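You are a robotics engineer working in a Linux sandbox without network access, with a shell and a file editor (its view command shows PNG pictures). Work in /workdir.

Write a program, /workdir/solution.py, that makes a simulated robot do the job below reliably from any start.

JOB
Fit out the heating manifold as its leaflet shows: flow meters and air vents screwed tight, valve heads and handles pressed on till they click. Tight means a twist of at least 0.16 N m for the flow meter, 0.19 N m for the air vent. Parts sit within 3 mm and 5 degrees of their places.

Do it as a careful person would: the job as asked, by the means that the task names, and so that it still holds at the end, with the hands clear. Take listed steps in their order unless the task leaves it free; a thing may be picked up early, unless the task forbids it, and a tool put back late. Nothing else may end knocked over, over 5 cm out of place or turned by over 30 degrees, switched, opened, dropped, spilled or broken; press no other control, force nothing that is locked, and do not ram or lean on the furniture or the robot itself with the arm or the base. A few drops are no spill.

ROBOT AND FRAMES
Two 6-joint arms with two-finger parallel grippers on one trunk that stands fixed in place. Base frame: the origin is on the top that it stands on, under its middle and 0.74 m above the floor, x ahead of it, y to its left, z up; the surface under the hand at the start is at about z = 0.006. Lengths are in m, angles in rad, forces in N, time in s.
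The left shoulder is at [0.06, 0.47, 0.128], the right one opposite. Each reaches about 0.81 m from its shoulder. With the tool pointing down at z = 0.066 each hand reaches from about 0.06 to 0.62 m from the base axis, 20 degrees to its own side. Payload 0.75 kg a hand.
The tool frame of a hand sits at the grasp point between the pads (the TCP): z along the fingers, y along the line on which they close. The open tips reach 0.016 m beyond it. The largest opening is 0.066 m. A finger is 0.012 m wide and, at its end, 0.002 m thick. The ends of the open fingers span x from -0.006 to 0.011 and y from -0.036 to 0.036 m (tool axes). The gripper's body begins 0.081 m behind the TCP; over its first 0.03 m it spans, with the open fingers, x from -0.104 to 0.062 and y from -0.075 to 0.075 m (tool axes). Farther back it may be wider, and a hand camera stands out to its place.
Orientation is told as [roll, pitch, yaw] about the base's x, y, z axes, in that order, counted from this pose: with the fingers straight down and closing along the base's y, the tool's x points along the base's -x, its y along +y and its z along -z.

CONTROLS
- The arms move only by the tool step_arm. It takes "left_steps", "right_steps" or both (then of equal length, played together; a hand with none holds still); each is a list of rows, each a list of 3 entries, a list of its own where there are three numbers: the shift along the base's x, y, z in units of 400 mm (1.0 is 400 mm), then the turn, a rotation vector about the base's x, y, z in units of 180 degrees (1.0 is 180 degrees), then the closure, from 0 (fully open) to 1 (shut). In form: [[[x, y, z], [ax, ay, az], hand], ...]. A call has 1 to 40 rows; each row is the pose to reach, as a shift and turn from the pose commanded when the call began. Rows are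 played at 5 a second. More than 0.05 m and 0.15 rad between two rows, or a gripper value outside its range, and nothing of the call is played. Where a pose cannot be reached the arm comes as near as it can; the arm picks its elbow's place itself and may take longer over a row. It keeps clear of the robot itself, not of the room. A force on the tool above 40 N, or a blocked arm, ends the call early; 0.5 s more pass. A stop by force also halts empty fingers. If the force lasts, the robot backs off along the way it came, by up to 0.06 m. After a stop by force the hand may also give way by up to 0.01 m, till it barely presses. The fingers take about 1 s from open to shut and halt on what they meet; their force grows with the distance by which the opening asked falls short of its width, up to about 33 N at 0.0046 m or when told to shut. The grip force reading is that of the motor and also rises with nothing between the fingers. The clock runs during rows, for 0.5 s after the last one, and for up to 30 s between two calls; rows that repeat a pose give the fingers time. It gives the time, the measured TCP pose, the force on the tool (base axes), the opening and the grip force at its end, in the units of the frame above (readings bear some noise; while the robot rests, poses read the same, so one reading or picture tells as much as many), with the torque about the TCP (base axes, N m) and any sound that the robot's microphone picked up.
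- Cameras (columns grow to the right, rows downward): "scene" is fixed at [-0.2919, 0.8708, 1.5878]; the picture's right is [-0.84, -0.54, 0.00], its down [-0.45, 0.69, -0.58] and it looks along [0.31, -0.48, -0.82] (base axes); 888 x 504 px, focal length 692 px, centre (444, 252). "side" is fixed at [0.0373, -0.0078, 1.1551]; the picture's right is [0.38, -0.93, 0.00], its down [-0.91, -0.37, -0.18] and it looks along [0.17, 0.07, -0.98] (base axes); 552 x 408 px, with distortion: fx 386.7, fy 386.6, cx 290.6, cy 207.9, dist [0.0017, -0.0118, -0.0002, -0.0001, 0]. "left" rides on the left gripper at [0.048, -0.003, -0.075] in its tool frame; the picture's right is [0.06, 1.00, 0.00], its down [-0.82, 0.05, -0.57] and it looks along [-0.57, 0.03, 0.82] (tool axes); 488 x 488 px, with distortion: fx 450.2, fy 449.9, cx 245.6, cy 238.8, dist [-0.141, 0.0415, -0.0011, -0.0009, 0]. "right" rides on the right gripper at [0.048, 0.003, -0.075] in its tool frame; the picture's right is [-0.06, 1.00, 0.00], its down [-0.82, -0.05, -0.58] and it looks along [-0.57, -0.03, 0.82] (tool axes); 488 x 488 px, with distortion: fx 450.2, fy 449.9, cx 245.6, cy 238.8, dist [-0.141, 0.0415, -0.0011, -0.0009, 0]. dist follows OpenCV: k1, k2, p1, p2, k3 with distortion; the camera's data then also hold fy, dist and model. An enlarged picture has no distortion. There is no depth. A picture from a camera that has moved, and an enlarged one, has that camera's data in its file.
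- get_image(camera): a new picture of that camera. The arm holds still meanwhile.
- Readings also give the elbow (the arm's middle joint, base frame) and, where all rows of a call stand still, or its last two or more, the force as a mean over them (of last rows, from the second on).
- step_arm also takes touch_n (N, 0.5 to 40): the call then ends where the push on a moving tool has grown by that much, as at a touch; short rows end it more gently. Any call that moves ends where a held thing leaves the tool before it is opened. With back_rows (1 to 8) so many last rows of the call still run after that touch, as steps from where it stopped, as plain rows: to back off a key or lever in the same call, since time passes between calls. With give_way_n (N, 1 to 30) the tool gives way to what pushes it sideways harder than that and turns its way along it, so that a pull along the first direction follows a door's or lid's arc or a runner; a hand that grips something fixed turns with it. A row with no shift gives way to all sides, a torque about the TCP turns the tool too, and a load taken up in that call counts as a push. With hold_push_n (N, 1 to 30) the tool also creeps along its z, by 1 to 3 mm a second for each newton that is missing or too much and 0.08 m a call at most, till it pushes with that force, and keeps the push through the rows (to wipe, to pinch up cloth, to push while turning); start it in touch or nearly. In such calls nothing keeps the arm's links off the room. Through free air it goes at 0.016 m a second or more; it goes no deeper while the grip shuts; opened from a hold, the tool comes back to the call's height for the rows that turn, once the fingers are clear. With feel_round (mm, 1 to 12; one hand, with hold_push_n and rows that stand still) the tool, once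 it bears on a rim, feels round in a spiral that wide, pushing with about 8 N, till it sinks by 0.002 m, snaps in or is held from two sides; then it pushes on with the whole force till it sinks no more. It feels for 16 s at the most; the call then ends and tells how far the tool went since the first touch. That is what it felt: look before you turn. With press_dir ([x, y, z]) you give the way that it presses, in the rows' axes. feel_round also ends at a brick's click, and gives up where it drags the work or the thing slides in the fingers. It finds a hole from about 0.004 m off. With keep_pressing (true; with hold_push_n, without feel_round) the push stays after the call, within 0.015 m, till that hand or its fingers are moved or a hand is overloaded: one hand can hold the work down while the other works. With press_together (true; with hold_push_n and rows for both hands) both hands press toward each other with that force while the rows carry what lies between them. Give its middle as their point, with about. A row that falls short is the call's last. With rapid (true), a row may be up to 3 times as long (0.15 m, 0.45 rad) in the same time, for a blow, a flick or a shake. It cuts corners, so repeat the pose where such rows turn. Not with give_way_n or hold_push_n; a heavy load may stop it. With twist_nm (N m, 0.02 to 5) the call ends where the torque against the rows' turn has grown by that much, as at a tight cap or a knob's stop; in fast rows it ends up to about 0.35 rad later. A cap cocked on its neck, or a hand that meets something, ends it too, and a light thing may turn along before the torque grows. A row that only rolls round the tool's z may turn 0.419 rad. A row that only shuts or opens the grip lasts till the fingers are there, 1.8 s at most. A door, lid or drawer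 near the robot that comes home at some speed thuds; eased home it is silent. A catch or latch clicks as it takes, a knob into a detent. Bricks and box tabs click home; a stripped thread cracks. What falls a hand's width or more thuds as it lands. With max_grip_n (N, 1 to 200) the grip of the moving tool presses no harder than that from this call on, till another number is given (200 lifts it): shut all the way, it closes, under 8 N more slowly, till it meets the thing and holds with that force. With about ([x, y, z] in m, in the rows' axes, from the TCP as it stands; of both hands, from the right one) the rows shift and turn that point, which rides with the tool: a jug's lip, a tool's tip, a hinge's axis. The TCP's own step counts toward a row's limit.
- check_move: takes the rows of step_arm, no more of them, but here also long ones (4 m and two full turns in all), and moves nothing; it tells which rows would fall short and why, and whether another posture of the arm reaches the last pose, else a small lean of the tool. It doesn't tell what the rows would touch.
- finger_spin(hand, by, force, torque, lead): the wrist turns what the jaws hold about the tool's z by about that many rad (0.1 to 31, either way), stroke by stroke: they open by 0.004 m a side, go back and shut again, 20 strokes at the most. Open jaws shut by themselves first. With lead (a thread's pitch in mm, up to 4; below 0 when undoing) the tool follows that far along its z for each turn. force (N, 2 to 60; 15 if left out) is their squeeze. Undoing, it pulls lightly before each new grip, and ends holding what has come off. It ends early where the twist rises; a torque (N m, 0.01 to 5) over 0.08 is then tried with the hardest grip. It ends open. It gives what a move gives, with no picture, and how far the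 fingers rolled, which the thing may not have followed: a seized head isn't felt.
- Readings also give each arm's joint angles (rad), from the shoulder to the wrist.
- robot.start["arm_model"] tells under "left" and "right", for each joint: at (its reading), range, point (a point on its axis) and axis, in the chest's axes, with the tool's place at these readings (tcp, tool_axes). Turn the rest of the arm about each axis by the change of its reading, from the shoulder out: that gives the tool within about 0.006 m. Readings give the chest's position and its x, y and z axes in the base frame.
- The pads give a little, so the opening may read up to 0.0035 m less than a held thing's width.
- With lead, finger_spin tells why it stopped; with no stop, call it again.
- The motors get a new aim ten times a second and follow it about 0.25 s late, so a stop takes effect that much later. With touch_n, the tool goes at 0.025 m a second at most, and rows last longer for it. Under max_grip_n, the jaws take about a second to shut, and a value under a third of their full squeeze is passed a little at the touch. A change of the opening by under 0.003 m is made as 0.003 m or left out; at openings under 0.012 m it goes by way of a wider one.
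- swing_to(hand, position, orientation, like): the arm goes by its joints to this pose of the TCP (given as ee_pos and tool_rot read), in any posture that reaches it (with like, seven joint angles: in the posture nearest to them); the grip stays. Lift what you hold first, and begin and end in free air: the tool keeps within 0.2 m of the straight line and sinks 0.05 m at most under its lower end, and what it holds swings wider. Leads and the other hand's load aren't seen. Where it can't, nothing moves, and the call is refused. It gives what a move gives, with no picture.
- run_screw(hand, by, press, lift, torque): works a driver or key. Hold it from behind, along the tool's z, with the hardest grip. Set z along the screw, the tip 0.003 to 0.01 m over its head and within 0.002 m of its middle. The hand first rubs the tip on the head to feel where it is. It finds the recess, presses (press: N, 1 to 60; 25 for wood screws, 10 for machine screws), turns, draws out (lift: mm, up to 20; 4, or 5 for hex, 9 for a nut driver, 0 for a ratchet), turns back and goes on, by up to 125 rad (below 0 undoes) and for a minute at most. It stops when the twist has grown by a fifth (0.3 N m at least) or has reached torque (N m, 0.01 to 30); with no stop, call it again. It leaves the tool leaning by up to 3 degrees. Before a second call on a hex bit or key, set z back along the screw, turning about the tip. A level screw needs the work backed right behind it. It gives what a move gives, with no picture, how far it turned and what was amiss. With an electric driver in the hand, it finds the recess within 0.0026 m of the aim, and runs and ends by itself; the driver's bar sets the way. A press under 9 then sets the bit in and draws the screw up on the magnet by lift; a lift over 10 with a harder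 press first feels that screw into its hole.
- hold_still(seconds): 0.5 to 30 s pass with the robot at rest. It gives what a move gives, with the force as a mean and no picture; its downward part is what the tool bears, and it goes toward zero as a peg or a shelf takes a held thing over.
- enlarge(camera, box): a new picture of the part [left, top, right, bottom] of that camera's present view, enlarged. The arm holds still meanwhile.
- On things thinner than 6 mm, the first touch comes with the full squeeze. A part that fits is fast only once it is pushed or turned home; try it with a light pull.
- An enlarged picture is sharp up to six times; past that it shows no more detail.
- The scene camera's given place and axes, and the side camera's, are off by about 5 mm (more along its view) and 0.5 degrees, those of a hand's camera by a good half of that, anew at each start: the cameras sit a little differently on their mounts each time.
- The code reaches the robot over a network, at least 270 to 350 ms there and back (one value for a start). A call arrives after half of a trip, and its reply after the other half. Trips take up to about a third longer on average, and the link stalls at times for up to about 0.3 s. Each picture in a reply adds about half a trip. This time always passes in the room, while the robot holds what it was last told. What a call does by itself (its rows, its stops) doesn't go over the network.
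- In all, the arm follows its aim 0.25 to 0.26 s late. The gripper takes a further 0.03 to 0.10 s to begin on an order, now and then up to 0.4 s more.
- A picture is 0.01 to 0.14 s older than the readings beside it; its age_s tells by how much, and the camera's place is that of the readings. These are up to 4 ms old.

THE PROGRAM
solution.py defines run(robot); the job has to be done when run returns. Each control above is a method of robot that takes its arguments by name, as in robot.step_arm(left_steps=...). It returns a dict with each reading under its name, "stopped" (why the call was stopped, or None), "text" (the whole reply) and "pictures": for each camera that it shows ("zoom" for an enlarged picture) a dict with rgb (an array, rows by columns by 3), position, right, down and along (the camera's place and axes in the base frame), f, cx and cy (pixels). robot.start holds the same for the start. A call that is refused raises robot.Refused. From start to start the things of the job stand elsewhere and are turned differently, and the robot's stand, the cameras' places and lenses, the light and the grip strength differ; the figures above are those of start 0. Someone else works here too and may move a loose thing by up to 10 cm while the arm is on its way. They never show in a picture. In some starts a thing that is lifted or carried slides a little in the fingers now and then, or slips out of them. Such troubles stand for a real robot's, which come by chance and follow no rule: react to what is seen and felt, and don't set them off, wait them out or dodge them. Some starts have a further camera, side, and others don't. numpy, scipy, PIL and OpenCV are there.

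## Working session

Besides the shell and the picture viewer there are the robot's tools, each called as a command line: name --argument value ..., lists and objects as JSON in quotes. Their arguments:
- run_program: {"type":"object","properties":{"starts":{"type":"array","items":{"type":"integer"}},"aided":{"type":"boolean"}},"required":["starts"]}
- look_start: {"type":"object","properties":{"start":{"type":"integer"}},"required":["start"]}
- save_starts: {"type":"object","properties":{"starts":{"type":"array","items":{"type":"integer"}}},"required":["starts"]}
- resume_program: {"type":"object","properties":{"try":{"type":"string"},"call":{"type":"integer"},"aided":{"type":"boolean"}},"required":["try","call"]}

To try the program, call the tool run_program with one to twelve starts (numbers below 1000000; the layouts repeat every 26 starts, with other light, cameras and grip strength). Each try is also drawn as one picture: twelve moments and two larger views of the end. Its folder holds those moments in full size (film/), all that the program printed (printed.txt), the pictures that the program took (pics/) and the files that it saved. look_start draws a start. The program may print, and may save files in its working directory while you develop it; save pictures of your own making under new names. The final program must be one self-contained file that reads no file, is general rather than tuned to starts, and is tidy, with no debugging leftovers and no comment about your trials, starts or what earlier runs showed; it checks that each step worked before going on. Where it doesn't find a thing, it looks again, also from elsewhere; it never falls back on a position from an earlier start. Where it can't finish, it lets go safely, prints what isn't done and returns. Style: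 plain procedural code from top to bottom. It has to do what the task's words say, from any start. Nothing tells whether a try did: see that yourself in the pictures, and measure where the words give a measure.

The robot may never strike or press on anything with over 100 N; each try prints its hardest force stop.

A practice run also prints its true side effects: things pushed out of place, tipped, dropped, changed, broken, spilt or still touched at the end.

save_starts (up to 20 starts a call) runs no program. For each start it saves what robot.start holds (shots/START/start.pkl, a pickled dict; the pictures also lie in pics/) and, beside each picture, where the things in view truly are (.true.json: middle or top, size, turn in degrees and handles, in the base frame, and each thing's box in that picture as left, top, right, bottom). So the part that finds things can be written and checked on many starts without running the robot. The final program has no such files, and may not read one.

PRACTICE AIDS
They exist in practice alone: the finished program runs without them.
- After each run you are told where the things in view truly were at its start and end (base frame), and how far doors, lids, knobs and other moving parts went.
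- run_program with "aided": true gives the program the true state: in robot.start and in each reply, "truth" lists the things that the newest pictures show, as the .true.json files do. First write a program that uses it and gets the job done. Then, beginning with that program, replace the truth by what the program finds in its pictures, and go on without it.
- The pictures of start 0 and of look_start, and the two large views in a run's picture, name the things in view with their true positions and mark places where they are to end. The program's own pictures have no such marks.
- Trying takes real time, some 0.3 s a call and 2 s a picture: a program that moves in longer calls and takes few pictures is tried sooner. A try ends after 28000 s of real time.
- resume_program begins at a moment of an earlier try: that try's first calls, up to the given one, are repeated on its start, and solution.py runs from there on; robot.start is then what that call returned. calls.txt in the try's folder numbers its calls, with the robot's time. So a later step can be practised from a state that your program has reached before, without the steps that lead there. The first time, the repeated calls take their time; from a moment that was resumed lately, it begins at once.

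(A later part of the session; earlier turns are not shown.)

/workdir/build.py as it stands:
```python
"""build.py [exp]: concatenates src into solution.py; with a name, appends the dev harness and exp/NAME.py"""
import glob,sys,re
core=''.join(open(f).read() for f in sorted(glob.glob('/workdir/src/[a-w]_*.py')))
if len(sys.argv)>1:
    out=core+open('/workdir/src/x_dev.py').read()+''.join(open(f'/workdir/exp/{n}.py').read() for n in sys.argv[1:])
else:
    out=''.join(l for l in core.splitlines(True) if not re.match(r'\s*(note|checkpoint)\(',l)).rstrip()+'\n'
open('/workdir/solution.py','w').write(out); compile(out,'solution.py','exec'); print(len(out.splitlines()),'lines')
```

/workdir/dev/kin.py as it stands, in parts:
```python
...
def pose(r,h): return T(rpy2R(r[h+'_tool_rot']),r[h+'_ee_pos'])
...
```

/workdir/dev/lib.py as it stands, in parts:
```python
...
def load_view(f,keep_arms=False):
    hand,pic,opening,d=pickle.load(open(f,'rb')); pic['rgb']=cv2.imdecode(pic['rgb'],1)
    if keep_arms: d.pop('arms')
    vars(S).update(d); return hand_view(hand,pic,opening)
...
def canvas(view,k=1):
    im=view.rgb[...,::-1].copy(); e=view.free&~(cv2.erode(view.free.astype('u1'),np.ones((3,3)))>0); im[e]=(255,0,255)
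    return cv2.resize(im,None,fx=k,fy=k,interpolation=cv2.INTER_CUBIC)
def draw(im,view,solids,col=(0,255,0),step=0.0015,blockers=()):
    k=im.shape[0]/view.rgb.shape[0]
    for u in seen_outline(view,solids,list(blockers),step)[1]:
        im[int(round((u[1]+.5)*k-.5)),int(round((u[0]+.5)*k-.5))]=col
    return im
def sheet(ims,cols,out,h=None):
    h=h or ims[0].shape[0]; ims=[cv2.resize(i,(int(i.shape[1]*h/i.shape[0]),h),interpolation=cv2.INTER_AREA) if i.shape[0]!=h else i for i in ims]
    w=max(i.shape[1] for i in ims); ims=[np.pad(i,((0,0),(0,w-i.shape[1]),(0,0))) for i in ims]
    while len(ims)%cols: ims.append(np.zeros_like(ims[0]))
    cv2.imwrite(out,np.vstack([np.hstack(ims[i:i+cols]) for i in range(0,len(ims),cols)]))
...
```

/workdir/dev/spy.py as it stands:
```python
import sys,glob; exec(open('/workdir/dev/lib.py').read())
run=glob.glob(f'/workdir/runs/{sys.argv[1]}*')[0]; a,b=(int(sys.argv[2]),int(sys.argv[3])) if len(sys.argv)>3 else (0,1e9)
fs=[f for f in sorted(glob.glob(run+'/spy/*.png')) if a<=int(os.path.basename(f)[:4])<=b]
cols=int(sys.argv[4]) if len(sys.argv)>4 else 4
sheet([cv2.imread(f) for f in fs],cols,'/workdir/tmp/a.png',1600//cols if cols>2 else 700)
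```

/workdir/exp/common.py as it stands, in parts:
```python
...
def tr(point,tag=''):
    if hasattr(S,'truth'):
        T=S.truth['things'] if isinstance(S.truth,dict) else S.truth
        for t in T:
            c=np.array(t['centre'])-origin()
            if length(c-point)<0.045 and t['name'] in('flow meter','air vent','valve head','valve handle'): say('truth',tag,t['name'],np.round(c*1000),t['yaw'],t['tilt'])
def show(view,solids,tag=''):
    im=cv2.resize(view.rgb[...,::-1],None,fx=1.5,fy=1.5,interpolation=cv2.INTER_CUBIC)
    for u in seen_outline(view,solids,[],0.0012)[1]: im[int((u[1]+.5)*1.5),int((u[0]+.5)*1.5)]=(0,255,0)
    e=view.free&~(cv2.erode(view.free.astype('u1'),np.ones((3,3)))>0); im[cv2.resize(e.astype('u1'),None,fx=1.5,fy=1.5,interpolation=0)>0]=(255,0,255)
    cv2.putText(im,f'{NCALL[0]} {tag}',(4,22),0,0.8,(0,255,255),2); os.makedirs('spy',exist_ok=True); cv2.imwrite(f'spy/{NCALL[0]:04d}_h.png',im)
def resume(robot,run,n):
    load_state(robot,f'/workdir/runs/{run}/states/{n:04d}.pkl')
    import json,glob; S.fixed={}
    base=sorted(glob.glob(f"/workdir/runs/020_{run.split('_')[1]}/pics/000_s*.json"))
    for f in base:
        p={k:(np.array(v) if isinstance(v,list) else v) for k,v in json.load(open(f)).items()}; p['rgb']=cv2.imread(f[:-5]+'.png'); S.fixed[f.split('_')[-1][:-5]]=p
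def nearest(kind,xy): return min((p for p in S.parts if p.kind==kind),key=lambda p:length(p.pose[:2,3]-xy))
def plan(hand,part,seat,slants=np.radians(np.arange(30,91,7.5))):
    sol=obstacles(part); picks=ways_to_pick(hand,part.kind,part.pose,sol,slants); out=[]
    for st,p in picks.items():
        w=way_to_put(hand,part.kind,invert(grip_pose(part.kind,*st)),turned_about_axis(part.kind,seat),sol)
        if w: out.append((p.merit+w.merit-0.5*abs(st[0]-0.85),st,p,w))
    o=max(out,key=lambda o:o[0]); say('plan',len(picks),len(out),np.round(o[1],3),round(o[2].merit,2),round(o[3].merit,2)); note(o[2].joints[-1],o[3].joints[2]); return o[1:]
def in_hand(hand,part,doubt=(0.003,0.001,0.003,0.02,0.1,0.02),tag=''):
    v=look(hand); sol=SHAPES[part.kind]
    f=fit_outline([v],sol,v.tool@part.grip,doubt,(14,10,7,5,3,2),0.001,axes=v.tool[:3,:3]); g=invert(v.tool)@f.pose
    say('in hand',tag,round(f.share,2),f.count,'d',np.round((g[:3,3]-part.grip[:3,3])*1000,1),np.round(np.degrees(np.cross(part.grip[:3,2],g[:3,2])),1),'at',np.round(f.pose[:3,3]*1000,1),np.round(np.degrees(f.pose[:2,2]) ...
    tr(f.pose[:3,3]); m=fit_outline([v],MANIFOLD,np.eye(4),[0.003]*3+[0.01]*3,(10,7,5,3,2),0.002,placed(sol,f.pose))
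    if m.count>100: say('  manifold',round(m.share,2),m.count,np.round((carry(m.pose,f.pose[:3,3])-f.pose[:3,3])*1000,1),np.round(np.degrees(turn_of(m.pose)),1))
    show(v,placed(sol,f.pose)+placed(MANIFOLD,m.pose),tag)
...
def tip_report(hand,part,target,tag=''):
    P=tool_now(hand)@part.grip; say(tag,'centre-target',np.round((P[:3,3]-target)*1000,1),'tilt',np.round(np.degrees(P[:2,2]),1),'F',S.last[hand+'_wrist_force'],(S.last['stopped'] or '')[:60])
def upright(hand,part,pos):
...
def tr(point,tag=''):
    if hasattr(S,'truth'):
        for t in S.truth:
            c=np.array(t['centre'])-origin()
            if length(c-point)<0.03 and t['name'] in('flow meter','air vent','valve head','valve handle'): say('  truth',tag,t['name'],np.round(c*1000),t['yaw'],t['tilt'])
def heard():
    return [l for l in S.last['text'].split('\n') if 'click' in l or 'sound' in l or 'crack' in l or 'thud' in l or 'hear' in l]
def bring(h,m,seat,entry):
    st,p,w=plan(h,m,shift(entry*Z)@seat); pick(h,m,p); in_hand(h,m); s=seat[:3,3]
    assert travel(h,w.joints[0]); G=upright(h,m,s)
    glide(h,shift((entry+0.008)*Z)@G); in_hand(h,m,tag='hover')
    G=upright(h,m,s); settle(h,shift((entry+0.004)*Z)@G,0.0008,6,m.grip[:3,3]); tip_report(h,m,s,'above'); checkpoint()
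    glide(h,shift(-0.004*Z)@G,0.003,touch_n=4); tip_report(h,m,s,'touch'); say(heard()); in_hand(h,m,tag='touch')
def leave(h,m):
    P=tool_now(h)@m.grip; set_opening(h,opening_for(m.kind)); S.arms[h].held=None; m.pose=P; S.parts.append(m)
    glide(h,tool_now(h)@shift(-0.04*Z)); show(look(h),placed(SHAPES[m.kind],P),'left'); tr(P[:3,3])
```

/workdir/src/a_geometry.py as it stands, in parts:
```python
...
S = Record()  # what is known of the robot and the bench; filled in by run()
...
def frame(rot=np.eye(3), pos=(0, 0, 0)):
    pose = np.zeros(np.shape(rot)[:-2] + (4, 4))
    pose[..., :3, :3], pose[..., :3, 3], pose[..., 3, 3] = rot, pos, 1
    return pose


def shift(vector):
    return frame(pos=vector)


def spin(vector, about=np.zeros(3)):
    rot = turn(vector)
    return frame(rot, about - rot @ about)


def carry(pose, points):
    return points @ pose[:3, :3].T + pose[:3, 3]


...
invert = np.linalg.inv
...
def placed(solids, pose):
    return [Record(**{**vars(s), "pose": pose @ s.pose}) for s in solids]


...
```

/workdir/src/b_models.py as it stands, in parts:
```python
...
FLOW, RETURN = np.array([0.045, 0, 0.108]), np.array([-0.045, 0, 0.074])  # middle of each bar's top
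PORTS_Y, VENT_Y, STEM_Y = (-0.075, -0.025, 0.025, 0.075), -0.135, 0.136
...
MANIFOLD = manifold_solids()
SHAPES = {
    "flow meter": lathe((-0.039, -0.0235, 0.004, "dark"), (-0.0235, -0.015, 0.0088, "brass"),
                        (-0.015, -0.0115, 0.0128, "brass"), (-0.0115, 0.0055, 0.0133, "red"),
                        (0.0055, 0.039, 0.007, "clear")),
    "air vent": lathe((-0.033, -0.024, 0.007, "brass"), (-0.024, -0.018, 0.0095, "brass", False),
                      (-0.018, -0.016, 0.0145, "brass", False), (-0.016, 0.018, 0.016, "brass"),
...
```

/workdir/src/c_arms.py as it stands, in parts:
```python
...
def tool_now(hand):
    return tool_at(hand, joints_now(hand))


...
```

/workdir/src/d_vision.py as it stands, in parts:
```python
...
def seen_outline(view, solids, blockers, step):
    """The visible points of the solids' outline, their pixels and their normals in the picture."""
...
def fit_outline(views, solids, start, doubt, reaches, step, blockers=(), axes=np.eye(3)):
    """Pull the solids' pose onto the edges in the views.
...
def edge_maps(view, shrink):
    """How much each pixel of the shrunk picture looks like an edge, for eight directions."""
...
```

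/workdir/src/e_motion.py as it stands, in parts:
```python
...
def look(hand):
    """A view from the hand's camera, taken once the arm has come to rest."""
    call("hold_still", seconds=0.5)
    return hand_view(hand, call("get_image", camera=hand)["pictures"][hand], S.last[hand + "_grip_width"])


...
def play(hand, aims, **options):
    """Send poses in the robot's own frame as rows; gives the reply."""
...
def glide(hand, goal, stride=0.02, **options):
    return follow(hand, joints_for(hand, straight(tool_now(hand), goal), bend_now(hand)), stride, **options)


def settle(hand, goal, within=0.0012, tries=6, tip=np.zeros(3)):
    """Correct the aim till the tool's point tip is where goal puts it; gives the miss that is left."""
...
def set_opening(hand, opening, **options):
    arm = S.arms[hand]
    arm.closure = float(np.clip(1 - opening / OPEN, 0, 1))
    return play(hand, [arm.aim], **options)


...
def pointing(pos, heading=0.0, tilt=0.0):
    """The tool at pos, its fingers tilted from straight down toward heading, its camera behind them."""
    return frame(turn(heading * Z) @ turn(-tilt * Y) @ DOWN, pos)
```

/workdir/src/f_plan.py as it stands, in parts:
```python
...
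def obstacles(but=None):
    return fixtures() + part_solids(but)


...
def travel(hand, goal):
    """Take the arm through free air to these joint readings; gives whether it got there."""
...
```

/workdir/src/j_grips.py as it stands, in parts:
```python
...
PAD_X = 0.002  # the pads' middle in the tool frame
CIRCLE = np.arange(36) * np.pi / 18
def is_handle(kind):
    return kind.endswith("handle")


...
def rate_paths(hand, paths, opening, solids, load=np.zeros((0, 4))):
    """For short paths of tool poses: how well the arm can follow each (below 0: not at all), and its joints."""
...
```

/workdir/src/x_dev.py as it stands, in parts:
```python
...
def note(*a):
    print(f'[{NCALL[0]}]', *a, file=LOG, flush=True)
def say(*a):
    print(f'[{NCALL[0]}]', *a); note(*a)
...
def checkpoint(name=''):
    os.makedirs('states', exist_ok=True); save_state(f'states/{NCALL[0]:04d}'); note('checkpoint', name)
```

View /workdir/start0/pics/000_scene.png

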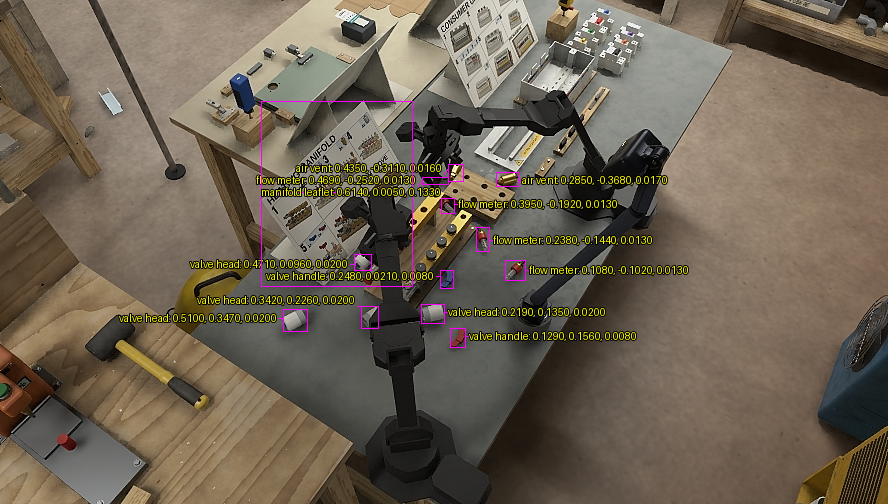

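```bash
cd /workdir && python3 dev/spy.py 028 0 999 3; cat runs/028_start26/log.txt | cut -c1-330 | sed -n 1,70p
```

```text
[104] plan 16 16 [1.44  0.    0.002] 1.87 1.96
[104] [ 1.2248  0.2972  1.9124 -0.1705  0.9901 -1.0076] [ 1.1177  0.2839  2.2594  0.0565 -0.8499 -0.0357]
[105]   > step_arm {'left_steps': 1} p=[-14.7 453.3 271.6] F=[0.5, -0.3, 0.2] T=[0.03, 0.06, -0.02] w=0.0562 ff=0.0   
[106]   > step_arm {'left_steps': 23} p=[-134.3  127.8   79.8] F=[1.1, -1.1, 3.0] T=[0.08, 0.07, 0.01] w=0.0562 ff=0.0   
[107]   > hold_still {'seconds': 0.5} p=[ -42.3 -537.9  358.3] F=[-0.1, 0.9, -0.4] T=[0.04, 0.01, 0.08] w=0.0659 ff=0.1   
[108]   > get_image {'camera': 'left'}    pic 1
[108] pre 0.72 [0.5 0.1 0.8] [ 0.1 -0.1  0.3]
[109]   > step_arm {'left_steps': 5} p=[-133.3  128.9   37. ] F=[-0.3, -1.2, 2.8] T=[0.06, 0.05, -0.04] w=0.0562 ff=0.1   
[110]   > step_arm {'left_steps': 1} p=[-130.5  132.4   34.4] F=[-0.7, 0.2, 1.3] T=[-0.04, -0.05, 0.03] w=0.0562 ff=0.1   
[111]   > step_arm {'left_steps': 5} p=[-129.   133.6   22.9] F=[0.1, -1.2, 1.3] T=[0.04, 0.07, -0.01] w=0.0562 ff=0.1   
[111] at grasp [ 1.1  1.3 -0.2]
[112]   > step_arm {'left_steps': 1} p=[-129.3  133.8   22.2] F=[-0.8, -1.5, 7.0] T=[0.05, 0.03, -0.02] w=0.0382 ff=33.5   
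[112] grip 0.0382 33.5
[113]   > step_arm {'left_steps': 7} p=[-130.   135.6   76.6] F=[-0.9, -0.3, -2.8] T=[-0.02, -0.07, 0.04] w=0.0382 ff=33.1   
[114]   > hold_still {'seconds': 0.5} p=[ -42.3 -537.9  358.4] F=[1.1, -0.3, 0.2] T=[-0.04, -0.01, 0.02] w=0.0659 ff=0.3   
[115]   > get_image {'camera': 'left'}    pic 2
[115] in hand  0.63 438 d [-0.6  0.3  1.7] [-0.   0.3  0. ] at [-125.2  140.4   74. ] [-38.2 -42.7]
[116]   > step_arm {'left_steps': 24} p=[-44.7  30.3 169.5] F=[-1.0, 4.2, -0.4] T=[0.07, 0.03, -0.01] w=0.0382 ff=32.4   
[117]   > step_arm {'left_steps': 5} p=[-46.2  26.8 134.3] F=[0.8, -0.6, 1.3] T=[0.11, 0.05, -0.04] w=0.0382 ff=33.2   
[118]   > hold_still {'seconds': 0.5} p=[ -42.4 -537.9  358.4] F=[-0.7, -1.0, -0.2] T=[-0.03, -0.01, 0.02] w=0.0659 ff=0.1   
[119]   > get_image {'camera': 'left'}    pic 3
[119] in hand hover 0.13 444 d [-1.5 -0.4  2.3] [ 0.  -1.6 -0.2] at [-43.8  22.1 128.2] [-0.2  1. ]
[120]   > step_arm {'left_steps': 1} p=[-48.2  29.3 128.1] F=[1.7, -3.4, 2.8] T=[0.0, 0.08, -0.02] w=0.0382 ff=33.0   
[120] above centre-target [-0.5 -0.4 20.7] tilt [-0.1 -0.1] F [1.7, -3.4, 2.8] 
[120] checkpoint 
[121]   > step_arm {'left_steps': 11, 'touch_n': 4} p=[-48.1  28.4 128.3] F=[-0.4, 0.0, 0.2] T=[-0.01, 0.04, -0.03] w=0.0382 ff=32.8 STOPPED stopped in row 3 (left hand): the force on the tool changed by as much as was asked; the commanded pose now lies on the row's line, as far along as the tool got  
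[121] touch centre-target [-0.4 -1.4 21. ] tilt [-0.6  0.3] F [-0.4, 0.0, 0.2] stopped in row 3 (left hand): the force on the tool changed 
[121] []
[122]   > hold_still {'seconds': 0.5} p=[ -42.4 -537.9  358.4] F=[0.6, -0.8, -0.2] T=[-0.01, -0.04, 0.02] w=0.0659 ff=0.0   
[123]   > get_image {'camera': 'left'}    pic 4
[123] in hand touch 0.12 435 d [-0.7 -0.2  0.8] [-0.   0.4  0. ] at [-45.   22.8 123. ] [-0.4 -0.1]
[123]   manifold 0.46 196 [ 1.3 -0.9 -0.2] [0.2 0.3 0. ]
[124]   > step_arm {'left_steps': 8, 'hold_push_n': 5, 'press_dir': [0, 0, -1]} p=[-47.3  28.  128.2] F=[-1.7, 4.1, 7.0] T=[0.19, 0.13, 0.0] w=0.0382 ff=33.0   
[124] push 5 centre-target [ 0.8 -2.7 21.5] tilt [-1.   0.8] F [-1.7, 4.1, 7.0] 
[124] []
[125]   > step_arm {'left_steps': 8, 'hold_push_n': 10, 'press_dir': [0, 0, -1]} p=[-47.3  27.1 127.9] F=[-1.4, 3.7, 10.7] T=[0.2, 0.07, -0.03] w=0.0382 ff=32.9   
[125] push 10 centre-target [ 0.8 -3.6 21.3] tilt [-1.5  1.5] F [-1.4, 3.7, 10.7] 
[125] []
[126]   > step_arm {'left_steps': 8, 'hold_push_n': 15, 'press_dir': [0, 0, -1]} p=[-46.1  26.  126.8] F=[-2.1, 3.6, 13.7] T=[0.13, 0.22, 0.0] w=0.0382 ff=33.0   
[126] push 15 centre-target [ 2.1 -4.9 20.3] tilt [-2.   2.6] F [-2.1, 3.6, 13.7] 
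[126] []
[127]   > step_arm {'left_steps': 8, 'hold_push_n': 20, 'press_dir': [0, 0, -1]} p=[-44.2  23.6 124.7] F=[-1.4, 2.0, 19.6] T=[0.14, 0.12, -0.02] w=0.0382 ff=33.2   
[127] push 20 centre-target [ 4.1 -7.4 18.4] tilt [-2.9  4.1] F [-1.4, 2.0, 19.6] 
[127] []
[128]   > step_arm {'left_steps': 8, 'hold_push_n': 25, 'press_dir': [0, 0, -1]} p=[-43.   19.7 120.2] F=[1.8, -3.0, 26.1] T=[0.23, -0.06, -0.1] w=0.0382 ff=33.5   
[128] push 25 centre-target [  5.3 -11.4  14.2] tilt [-4.1  5.5] F [1.8, -3.0, 26.1] 
[128] []
[129]   > step_arm {'left_steps': 8, 'hold_push_n': 30, 'press_dir': [0, 0, -1]} p=[-43.3  20.2 119.1] F=[-6.5, 10.9, 35.1] T=[2.16, 0.35, 0.43] w=0.0382 ff=32.7   
[129] push 30 centre-target [  5.1 -10.9  13.1] tilt [-5.   5.6] F [-6.5, 10.9, 35.1] 
[129] []
[130]   > hold_still {'seconds': 0.5} p=[ -42.5 -537.9  358.5] F=[0.2, -0.4, 0.3] T=[0.0, -0.03, 0.03] w=0.0659 ff=0.2   
[131]   > get_image {'camera': 'left'}    pic 5
[131] in hand pushed 0.09 440 d [ 1.1 -0.3 -0.6] [ 0.   2.2 -0.2] at [-40.5  14.5 113.5] [-3.8  3.9]
[131]   manifold 0.74 106 [-0.3  0.7 -0.5] [ 0.1 -0.1  0.2]
[132]   > step_arm {'left_steps': 1} p=[-52.2  15.3 118.6] F=[-8.1, 8.2, 33.9] T=[2.19, 0.09, 0.79] w=0.0562 ff=0.0   
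[133]   > step_arm {'left_steps': 5} p=[-69.9  44.6 106.8] F=[5.8, -11.4, 19.5] T=[0.72, -0.45, -0.42] w=0.0566 ff=0.3   
[134]   > hold_still {'seconds': 0.5} p=[ -42.5 -537.9  358.5] F=[0.3, -1.0, 0.4] T=[-0.01, 0.0, 0.02] w=0.0659 ff=0.0   
[135]   > get_image {'camera': 'left'}    pic 6
[135] no plan
```

View /workdir/tmp/a.png

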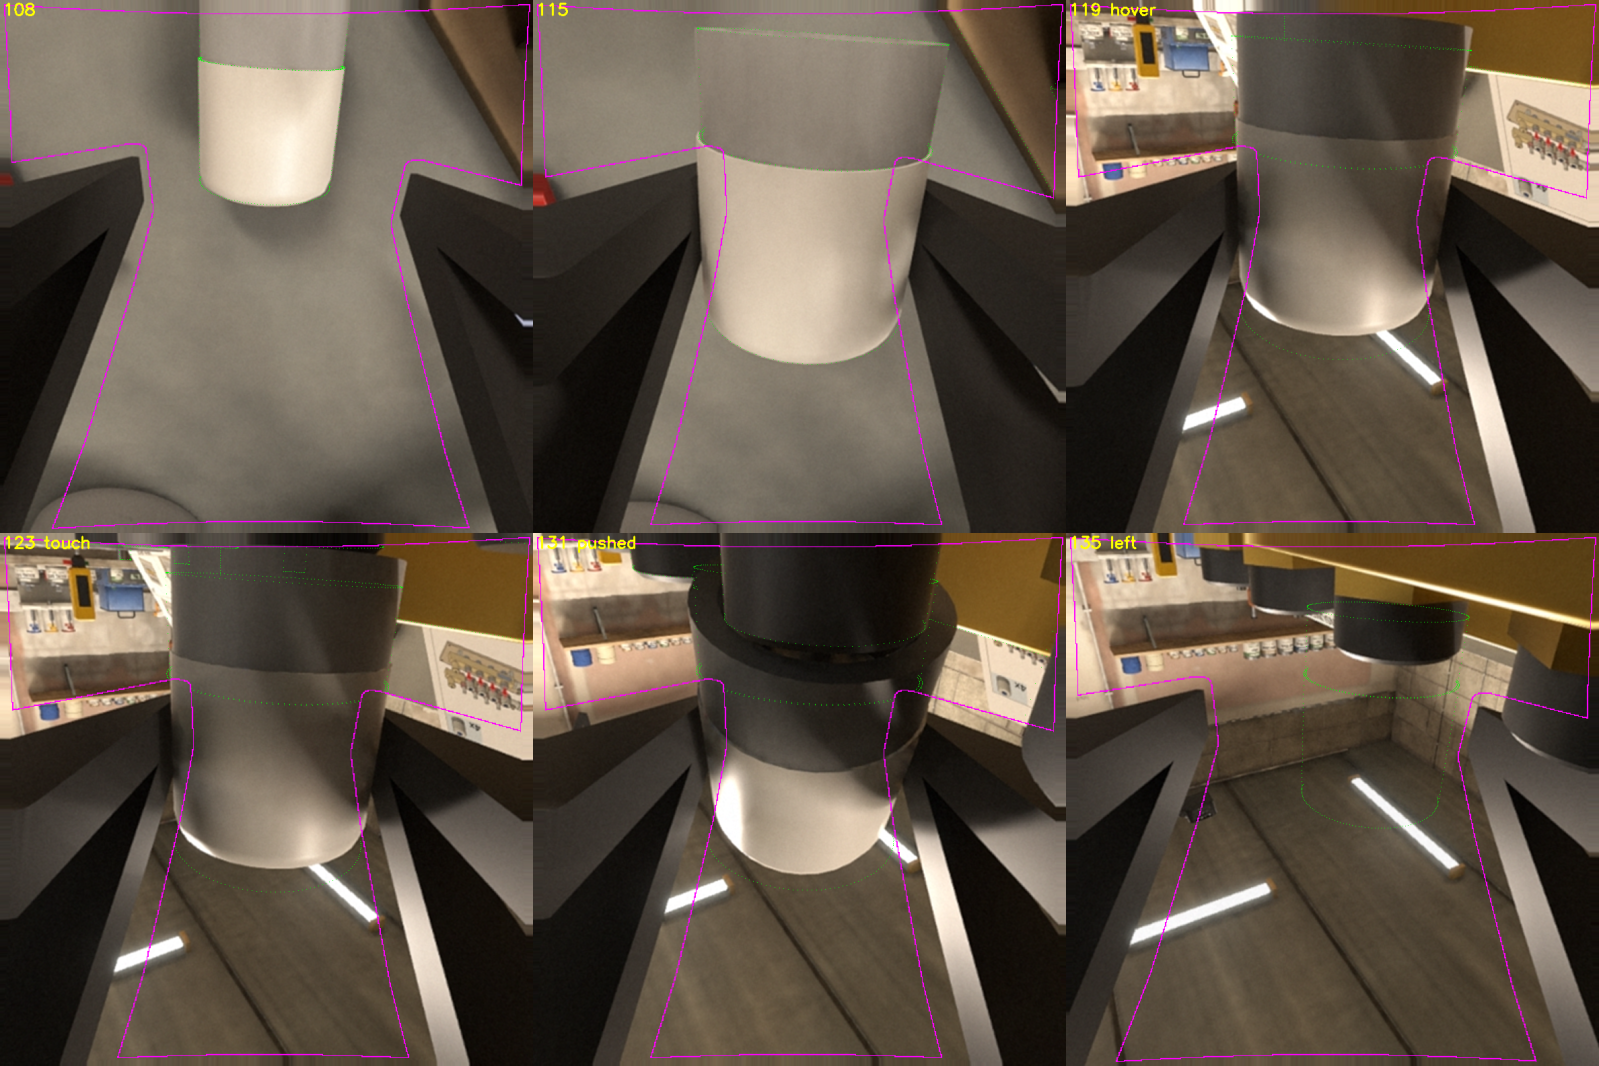

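```bash
cd /workdir && cat > src/k_hold.py <<'E'
# ---------------------------------------------------------------- a part in the hand

def find_in_hand(view, kind, grip):
    """The fit of a held part that may have slid between the pads or pivoted on them; its pose is in the tool frame."""
    def refine(start, reaches):
        return fit_outline([view], SHAPES[kind], view.tool @ start, (0.004, 0.0007, 0.004, 0.015, 0.15, 0.015),
                           reaches, 0.0012, axes=view.tool[:3, :3])

    fit = refine(grip, (14, 10, 7, 5, 3, 2))
    if fit.share < 0.55:
        slides = [a * grip[:3, 2] + b * np.cross(Y, grip[:3, 2]) for a in np.arange(-4, 5) * 0.003 for b in (-0.005, 0, 0.005)]
        starts = [shift(slide) @ spin(pivot * Y) @ grip for slide in slides for pivot in (-0.4, -0.2, 0, 0.2, 0.4)]
        maps = edge_maps(view, 4)
        starts.sort(key=lambda start: -edge_score(view, maps, placed(SHAPES[kind], view.tool @ start)))
        fit = max([fit] + [refine(start, (14, 10, 7, 5, 3, 2)) for start in starts[:8]], key=lambda f: f.share * f.count ** 0.3)
    fit.pose = invert(view.tool) @ fit.pose
    return fit


def edge_score(view, maps, solids):
    _, pixels, normals = seen_outline(view, solids, [], 0.003)
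    bins = np.round(np.arctan2(normals[:, 1], normals[:, 0]) / np.pi * 8).astype(int) % 8
    u, v = np.minimum(pixels / 4, np.array(maps.shape[:0:-1]) - 1).astype(int).T
    return maps[bins, v, u].sum()


E
cat > tmp/t6.py <<'E'
exec(open('/workdir/dev/lib.py').read())
ims=[];g=None
for n in (115,119,123,131):
    v=load_view(f'/workdir/runs/028_start26/views/{n:04d}.pkl'); p=S.arms['left'].held
    g=p.grip if g is None else g
    t=time.time(); f=find_in_hand(v,p.kind,g); print(n,round(f.share,2),f.count,np.round(f.pose[:3,3]*1000,1),np.round(f.pose[:3,2],3),'world',np.round((v.tool@f.pose)[:3,3]*1000,1),np.round(np.degrees((v.tool@f.pose)[:2,2]),1),round(time.time()-t,2),np.round(np.sqrt(np.diag(invert(f.sureness)))*1000,2)); g=f.pose
    ims.append(draw(draw(canvas(v,1.5),v,placed(SHAPES[p.kind],v.tool@f.pose),step=0.0007),v,MANIFOLD,(255,255,0),0.001))
sheet(ims,2,'/workdir/tmp/a.png')
E
python3 tmp/t6.py
```

```text
115 0.63 365 [6.5 0.3 4. ] [-0.992  0.    -0.126] world [-125.2  140.4   74. ] [-38.2 -42.7] 0.02 [ 0.04  0.06  0.08 14.88  1.73  2.57]
119 0.71 297 [ 7.8 -0.2  9.3] [-0.986 -0.001 -0.167] world [-42.4  19.8 125. ] [-0.9  1.5] 0.26 [ 0.09  0.07  0.1  14.8   3.96  3.62]
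123 0.67 293 [ 8.2 -0.1  8.9] [-0.988 -0.005 -0.154] world [-44.2  21.8 118.9] [-1.1 -0. ] 0.01 [ 0.08  0.06  0.1  14.83  3.78  3.46]
131 0.58 281 [ 5.2 -0.   7.6] [-0.948 -0.012  0.319] world [-39.5  13.8 113.7] [  7.9 -17.7] 0.26 [ 0.08  0.06  0.1  14.24  2.13  5.27]
```

View /workdir/tmp/a.png

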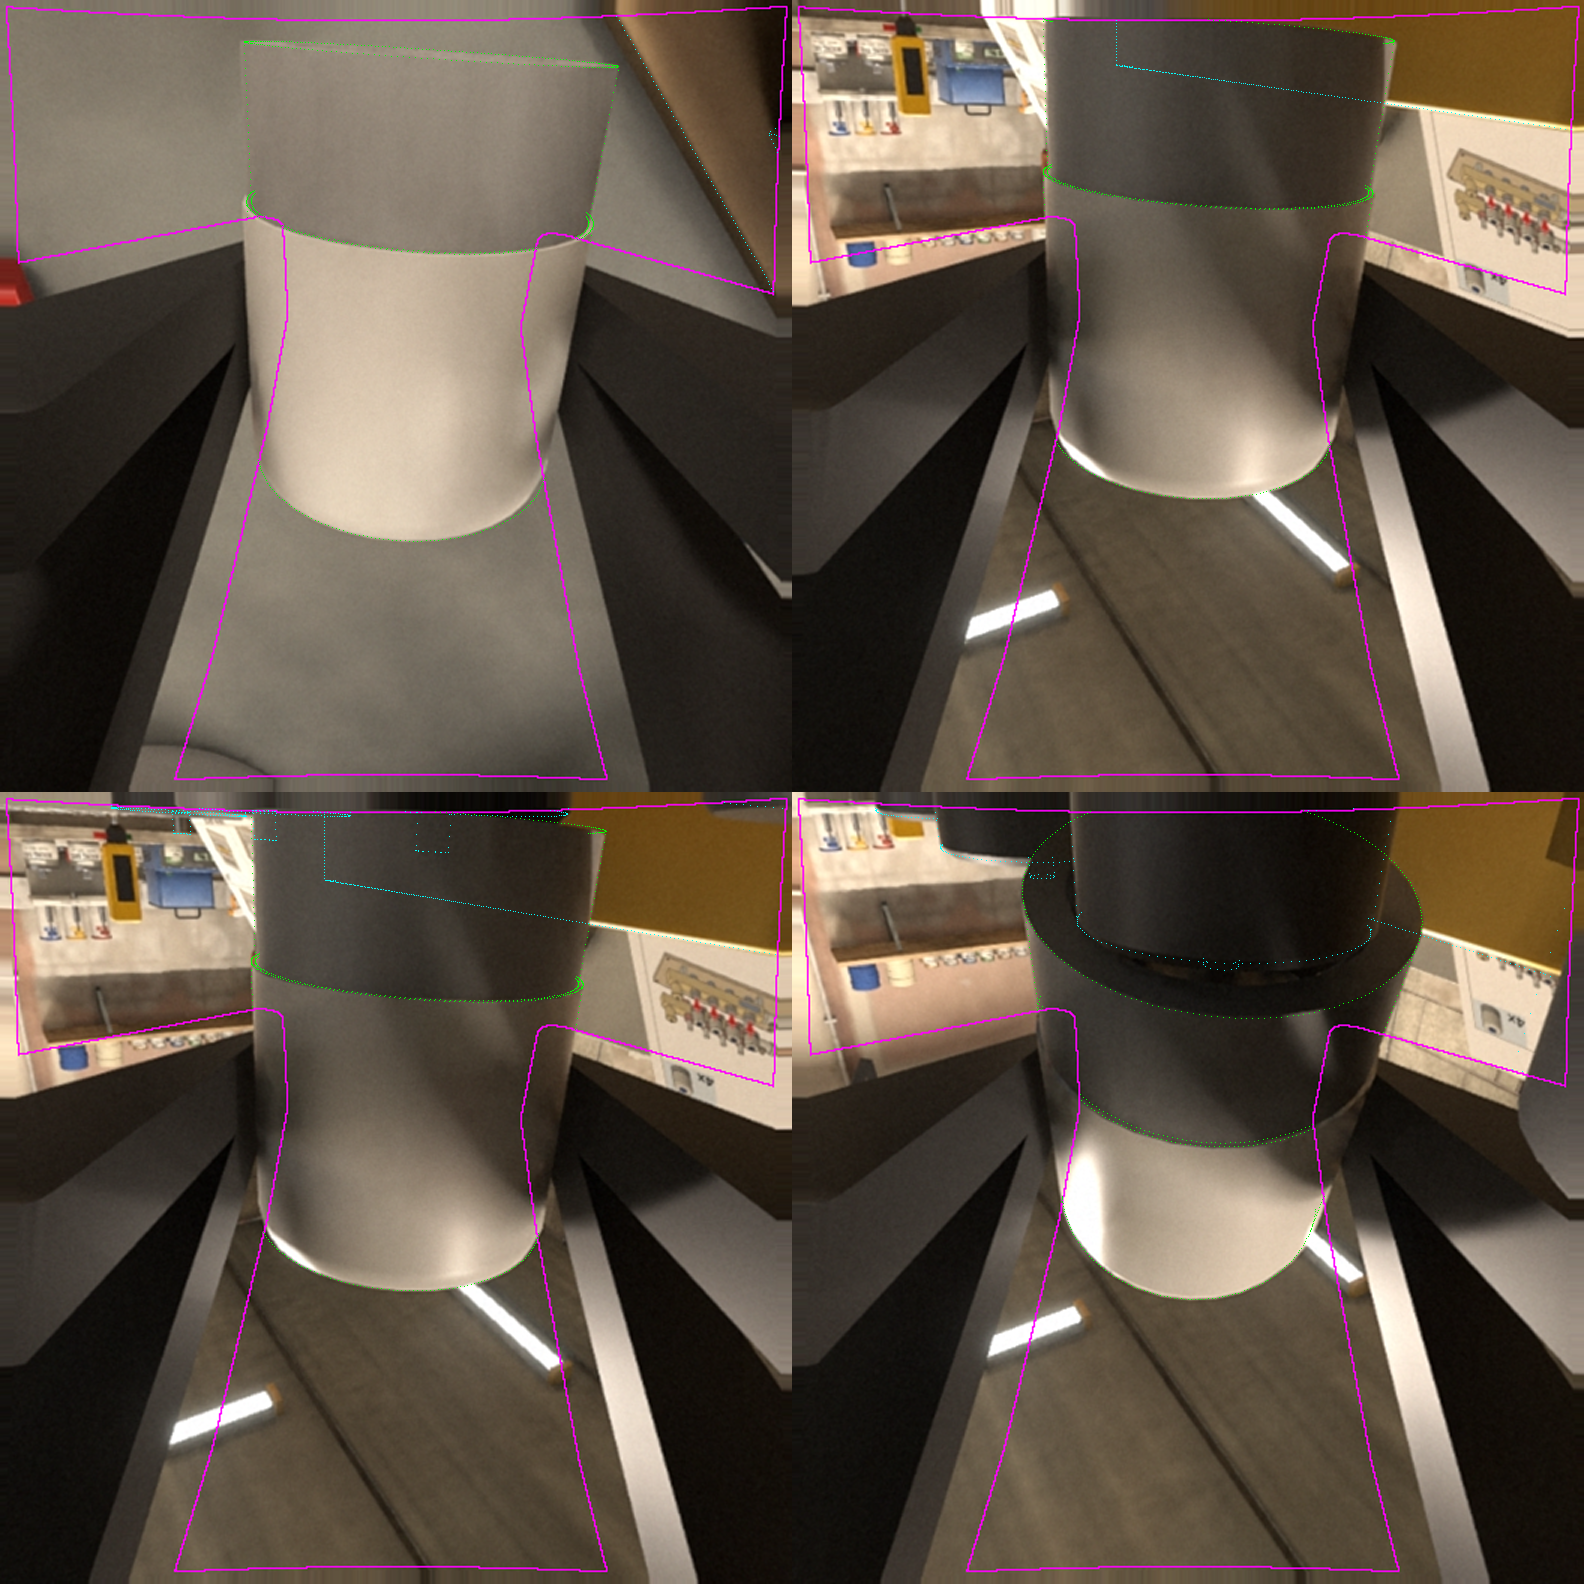

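```bash
cd /workdir && python3 - <<'E'
s=open('exp/common.py').read()
s=s.replace("f=fit_outline([v],sol,v.tool@part.grip,doubt,(14,10,7,5,3,2),0.001,axes=v.tool[:3,:3]); g=invert(v.tool)@f.pose","f=find_in_hand(v,part.kind,part.grip); g=f.pose; f.pose=v.tool@g")
s=s.replace("-0.5*abs(st[0]-0.85)","-2*abs(st[0]-0.8)")
s=s.replace("""    glide(h,shift(-0.004*Z)@G,0.003,touch_n=4); tip_report(h,m,s,'touch'); say(heard()); in_hand(h,m,tag='touch')""","""    glide(h,shift(-0.004*Z)@G,0.003,touch_n=4); tip_report(h,m,s,'touch'); in_hand(h,m,tag='touch')""")
s=s.replace("(S.last['stopped'] or '')[:60])","(S.last['stopped'] or '')[:60],heard() or '')")
s+='''
def press_top(h,m,top,opening,forces):
    T=np.array([pointing(top+(0.016+0.004)*Z,a)@shift(-PAD_X*X) for a in CIRCLE])
    if is_handle(m.kind): T=T[[9,27]] if opening<0.02 else T[[0,18]]
    me,q=rate_paths(h,np.stack([shift(0.04*Z)@T,T],1),opening,obstacles(m)); k=me.argmax(); G=T[k]; say('top',me[k])
    set_opening(h,opening); assert travel(h,q[k,0]); glide(h,shift(0.004*Z)@G); settle(h,shift(0.004*Z)@G); checkpoint()
    glide(h,shift(-0.03*Z)@G,0.003,touch_n=3)
    def rp(t): say(t,np.round((carry(tool_now(h),np.array([PAD_X,0,0.016]))-top)*1000,1),S.last[h+'_wrist_force'],heard())
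    rp('touch')
    for f in forces:
        play(h,[S.arms[h].aim]*8,hold_push_n=f); rp(f'push {f}')
        if heard(): note(S.last['text']); break
    glide(h,shift(0.03*Z)@G); v=look(h); show(v,placed(SHAPES[m.kind],m.pose)); tr(m.pose[:3,3])
'''
open('exp/common.py','w').write(s)
E
cat > exp/e3.py <<'E'
def run(robot):
    resume(robot,'020_start26',104); h='left'
    for m,seat,entry,top in ((nearest('valve head',(-0.126,0.14)),shift(RETURN+0.025*Y+0.0275*Z),0.02,0.0275),(nearest('red handle',(0,0)),shift(FLOW+STEM_Y*Y+0.017*Z)@spin(np.pi/2*Z),0.0113,0.004)):
        try: bring(h,m,seat,entry)
        except ValueError: say('no plan'); continue
        P=tool_now(h)@m.grip
        if P[2,3]-seat[2,3]>(0.014 if m.kind=='valve head' else 0.009):
            r=play(h,[S.arms[h].aim]*3,hold_push_n=6,feel_round=4,press_dir=[0,0,-1]); note(r['text']); tip_report(h,m,seat[:3,3],'felt'); in_hand(h,m,tag='felt')
        leave(h,m)
        press_top(h,m,m.pose[:3,3]+top*Z,0.01,(5,10,15,20,25,30))
E
python3 build.py common e3
```

```text
1319 lines
```

resume_program --try "020_start26" --call 104 --aided true

```text
start 26: the program ran to its end; ended at 314 s after 43 calls; force stops 0; side effects: none; picture: runs/029_start26/film.png
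truly, at the start (base frame, m): flow meter middle [0.469, -0.252, 0.013], turned 133.0 degrees; flow meter middle [0.395, -0.192, 0.013], turned -109.0 degrees; flow meter middle [0.238, -0.144, 0.013], turned -133.0 degrees; flow meter middle [0.108, -0.102, 0.013], turned 80.0 degrees; air vent middle [0.285, -0.368, 0.017], turned -30.0 degrees; air vent middle [0.435, -0.311, 0.016], turned -176.0 degrees; valve head middle [0.471, 0.096, 0.02], turned -96.0 degrees; valve head middle [0.342, 0.226, 0.02], turned 71.0 degrees; valve head middle [0.219, 0.135, 0.02], turned 137.0 degrees; valve head middle [0.51, 0.347, 0.02], turned -115.0 degrees; valve handle middle [0.129, 0.156, 0.008], turned 93.0 degrees; valve handle middle [0.248, 0.021, 0.008], turned 103.0 degrees; manifold leaflet middle [0.614, 0.005, 0.133], turned -90.0 degrees
truly, at the end (base frame, m): flow meter middle [0.469, -0.252, 0.013], turned 133.0 degrees; flow meter middle [0.395, -0.192, 0.013], turned -109.0 degrees; flow meter middle [0.238, -0.144, 0.013], turned -133.0 degrees; flow meter middle [0.108, -0.102, 0.013], turned 80.0 degrees; air vent middle [0.285, -0.368, 0.017], turned -30.0 degrees; air vent middle [0.435, -0.311, 0.016], turned -176.0 degrees; valve head middle [0.471, 0.096, 0.02], turned -96.0 degrees; valve head middle [0.342, 0.226, 0.02], turned 71.0 degrees; valve head middle [0.3, 0.019, 0.108], turned -153.0 degrees; valve head middle [0.51, 0.347, 0.02], turned -115.0 degrees; valve handle middle [0.129, 0.156, 0.008], turned 93.0 degrees; valve handle middle [0.248, 0.021, 0.008], turned 103.0 degrees; manifold leaflet middle [0.614, 0.005, 0.133], turned -90.0 degrees; cable grommet middle [0.21, -0.58, 0.023], turned -90.0 degrees; consumer unit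 cover middle [0.355, -0.53, 0.013], turned -90.0 degrees; cable grommet middle [0.21, -0.64, 0.023], turned -90.0 degrees
[104] plan 16 16 [1.309 1.    0.002] 1.84 1.82
[108] pre 0.61 [0.8 0.4 0.7] [-0.8  0.7  0.2]
[111] at grasp [-0.1 -0.5  0.3]
[112] grip 0.0382 33.5
[115] in hand  0.43 378 d [ 0.5 -0.2 -0.1] [-0.   0.7 -0.1] at [-128.7  137.4   74.9] [-38.7 -42.2]
[119] in hand hover 0.5 380 d [-0.8  0.1  1.4] [ 0.  -1.5  0. ] at [-46.2  21.8 129.4] [ 0.9 -1.2]
[119]   manifold 0.84 954 [-0.2  0.7 -0.4] [-0.2 -0.1  0.1]
[124] above centre-target [ 0.7  0.1 23.9] tilt [0.1 0. ] F [-0.5, 0.8, -5.0]  
[125] touch centre-target [ 1.3 -1.2 15.5] tilt [-0.7  1.3] F [-0.7, -0.3, -0.2] stopped in row 12 (left hand): the force on the tool changed 
[127] in hand touch 0.53 379 d [ 0.1 -0.  -0.1] [ 0.  -0.6  0. ] at [-43.8  23.9 116.9] [-0.3  0.8]
[127]   manifold 0.83 887 [-0.3  0.6 -0.7] [-0.2 -0.1 -0.1]
[128] felt centre-target [ 0.5 -0.7  4.8] tilt [-2.2  2.3] F [-1.2, 2.2, 9.7]  
[130] in hand felt 0.53 382 d [ 0.5  0.  -0.2] [ 0.  -5.2  0.1] at [-44.7  24.4 106.7] [ 1.  -1.9]
[130]   manifold 0.84 843 [-0.4  0.8 -0.8] [-0.2 -0.2 -0.1]
[134] top 1.9831785327200748
[142] touch [0.9 0.4 1.7] [-0.1, -1.8, -0.2] []
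[143] push 5 [1.  0.4 1.7] [2.7, -5.0, 7.7] []
[144] push 10 [ 1.7 -0.6  1.4] [1.7, -4.4, 12.2] ['heard: snap']
[147] no plan
```

```bash
cd /workdir && python3 dev/spy.py 029 0 999 4; cat runs/029_start26/log.txt | cut -c1-420 | awk '/\[12[4-9]\]|\[13[0-3]\]|\[14[2-9]\]/ || !/^\[/'
```

```text
[124]   > step_arm {'left_steps': 1} p=[-46.4  27.6 130.3] F=[-0.5, 0.8, -5.0] T=[-0.04, -0.08, 0.07] w=0.0382 ff=33.0   
[124] above centre-target [ 0.7  0.1 23.9] tilt [0.1 0. ] F [-0.5, 0.8, -5.0]  
[124] checkpoint 
[125]   > step_arm {'left_steps': 16, 'touch_n': 4} p=[-45.9  26.4 121.8] F=[-0.7, -0.3, -0.2] T=[-0.05, 0.08, 0.06] w=0.0382 ff=33.0 STOPPED stopped in row 12 (left hand): the force on the tool changed by as much as was asked; the commanded pose now lies on the row's line, as far along as the tool got  
[125] touch centre-target [ 1.3 -1.2 15.5] tilt [-0.7  1.3] F [-0.7, -0.3, -0.2] stopped in row 12 (left hand): the force on the tool changed 
[126]   > hold_still {'seconds': 0.5} p=[ -42.5 -537.9  358.5] F=[0.1, -1.2, 0.3] T=[0.0, 0.0, 0.01] w=0.0659 ff=0.0   
[127]   > get_image {'camera': 'left'}    pic 4
[127] in hand touch 0.53 379 d [ 0.1 -0.  -0.1] [ 0.  -0.6  0. ] at [-43.8  23.9 116.9] [-0.3  0.8]
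[127]   manifold 0.83 887 [-0.3  0.6 -0.7] [-0.2 -0.1 -0.1]
[128]   > step_arm {'left_steps': 3, 'hold_push_n': 6, 'feel_round': 4, 'press_dir': [0, 0, -1]} p=[-46.7  27.  110.8] F=[-1.2, 2.2, 9.7] T=[0.09, -0.06, 0.14] w=0.0382 ff=33.3  {'the left tool went since the first touch': [-0.0014, 0.0013, -0.0103]} 
[128] t: 282.1
left_ee_pos: [0.2903, 0.0171, 0.1123]
left_tool_rot: [-0.037, 1.405, 2.196]
left_wrist_force: [-1.2, 2.2, 9.7]
left_mean force: [0.09, 0.12, 6.56]
left_ft_torque: [0.09, -0.06, 0.14]
left_grip_width: 0.0382
left_finger_force: 33.3
left_joint angles: [1.218, 0.318, 0.0, 2.236, 0.412, -0.852, 2.908]
left_elbow: [0.1121, 0.329, 0.3951]
right_ee_pos: [0.3026, -0.5457, 0.3572]
right_tool_rot: [-0.093, -0.279, 0.014]
right_wrist_force: [0.3, 0.7, 0.4]
right_mean force: [0.09, -0.1, 0.07]
right_ft_torque: [-0.04, 0.01, 0.02]
right_grip_width: 0.0659
right_finger_force: 0.0
right_joint angles: [-0.3, -0.45, 0.0, 1.593, -0.003, 1.705, -0.302]
right_elbow: [-0.013, -0.4469, 0.424]
left joints allow a turn about the tool's z of: [5.934, 0.0]
the left tool went since the first touch: [-0.0014, 0.0013, -0.0103]
chest position: [0.0, 0.0, 0.1279]
chest axes: [[1.0, 0.0, 0.0001], [0.0, 1.0, 0.0], [-0.0001, 0.0, 1.0]]
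[128] felt centre-target [ 0.5 -0.7  4.8] tilt [-2.2  2.3] F [-1.2, 2.2, 9.7]  
[129]   > hold_still {'seconds': 0.5} p=[ -42.5 -537.9  358.5] F=[1.0, 0.5, -0.5] T=[0.0, 0.03, -0.04] w=0.0659 ff=0.0   
[130]   > get_image {'camera': 'left'}    pic 5
[130] in hand felt 0.53 382 d [ 0.5  0.  -0.2] [ 0.  -5.2  0.1] at [-44.7  24.4 106.7] [ 1.  -1.9]
[130]   manifold 0.84 843 [-0.4  0.8 -0.8] [-0.2 -0.2 -0.1]
[131]   > step_arm {'left_steps': 1} p=[-46.7  26.9 111.2] F=[-0.2, -0.5, 1.5] T=[0.06, 0.08, -0.01] w=0.0562 ff=0.0   
[132]   > step_arm {'left_steps': 5} p=[-73.4  60.  101.1] F=[2.8, -4.5, -1.5] T=[0.15, 0.07, -0.04] w=0.0566 ff=0.5   
[133]   > hold_still {'seconds': 0.5} p=[ -42.5 -537.9  358.5] F=[0.4, -0.2, -0.8] T=[0.02, 0.02, -0.03] w=0.0659 ff=0.1   
[142]   > step_arm {'left_steps': 17, 'touch_n': 3} p=[-42.1  26.  151.9] F=[-0.1, -1.8, -0.2] T=[-0.02, 0.05, -0.01] w=0.0101 ff=0.2 STOPPED stopped in row 5 (left hand): the force on the tool changed by as much as was asked; the commanded pose now lies on the row's line, as far along as the tool got  
[142] touch [0.9 0.4 1.7] [-0.1, -1.8, -0.2] []
[143]   > step_arm {'left_steps': 8, 'hold_push_n': 5} p=[-42.1  26.1 151.9] F=[2.7, -5.0, 7.7] T=[0.08, 0.11, 0.07] w=0.0101 ff=0.7   
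[143] push 5 [1.  0.4 1.7] [2.7, -5.0, 7.7] []
[144]   > step_arm {'left_steps': 8, 'hold_push_n': 10} p=[-41.5  25.3 151.6] F=[1.7, -4.4, 12.2] T=[0.04, 0.13, 0.03] w=0.0101 ff=0.5  {'heard': 'snap'} 
[144] push 10 [ 1.7 -0.6  1.4] [1.7, -4.4, 12.2] ['heard: snap']
[144] t: 310.7
left_ee_pos: [0.3036, 0.0178, 0.1502]
left_tool_rot: [-0.044, -0.028, 0.529]
left_wrist_force: [1.7, -4.4, 12.2]
left_mean force: [2.09, -4.7, 10.33]
left_ft_torque: [0.04, 0.13, 0.03]
left_grip_width: 0.0101
left_finger_force: 0.5
left_joint angles: [1.087, 0.539, 0.0, 1.047, -0.03, 1.511, 1.616]
left_elbow: [0.1549, 0.2881, 0.355]
right_ee_pos: [0.3025, -0.5457, 0.3572]
right_tool_rot: [-0.093, -0.279, 0.014]
right_wrist_force: [0.5, -0.1, 0.3]
right_mean force: [0.05, -0.13, -0.09]
right_ft_torque: [0.0, -0.02, 0.04]
right_grip_width: 0.0659
right_finger_force: 0.1
right_joint angles: [-0.3, -0.45, 0.0, 1.593, -0.003, 1.705, -0.302]
right_elbow: [-0.013, -0.4469, 0.424]
left joints allow a turn about the tool's z of: [4.538, -1.396]
chest position: [0.0, 0.0, 0.1279]
chest axes: [[1.0, 0.0, 0.0001], [0.0, 1.0, 0.0], [-0.0001, 0.0, 1.0]]
heard: snap
[145]   > step_arm {'left_steps': 4} p=[-43.5  29.2 171.4] F=[-4.5, 9.4, -2.8] T=[-0.08, -0.05, -0.01] w=0.0101 ff=0.1   
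[146]   > hold_still {'seconds': 0.5} p=[ -42.6 -537.9  358.5] F=[-0.6, -0.2, 0.1] T=[-0.05, 0.01, 0.02] w=0.0659 ff=0.0   
[147]   > get_image {'camera': 'left'}    pic 7
[147] no plan
```

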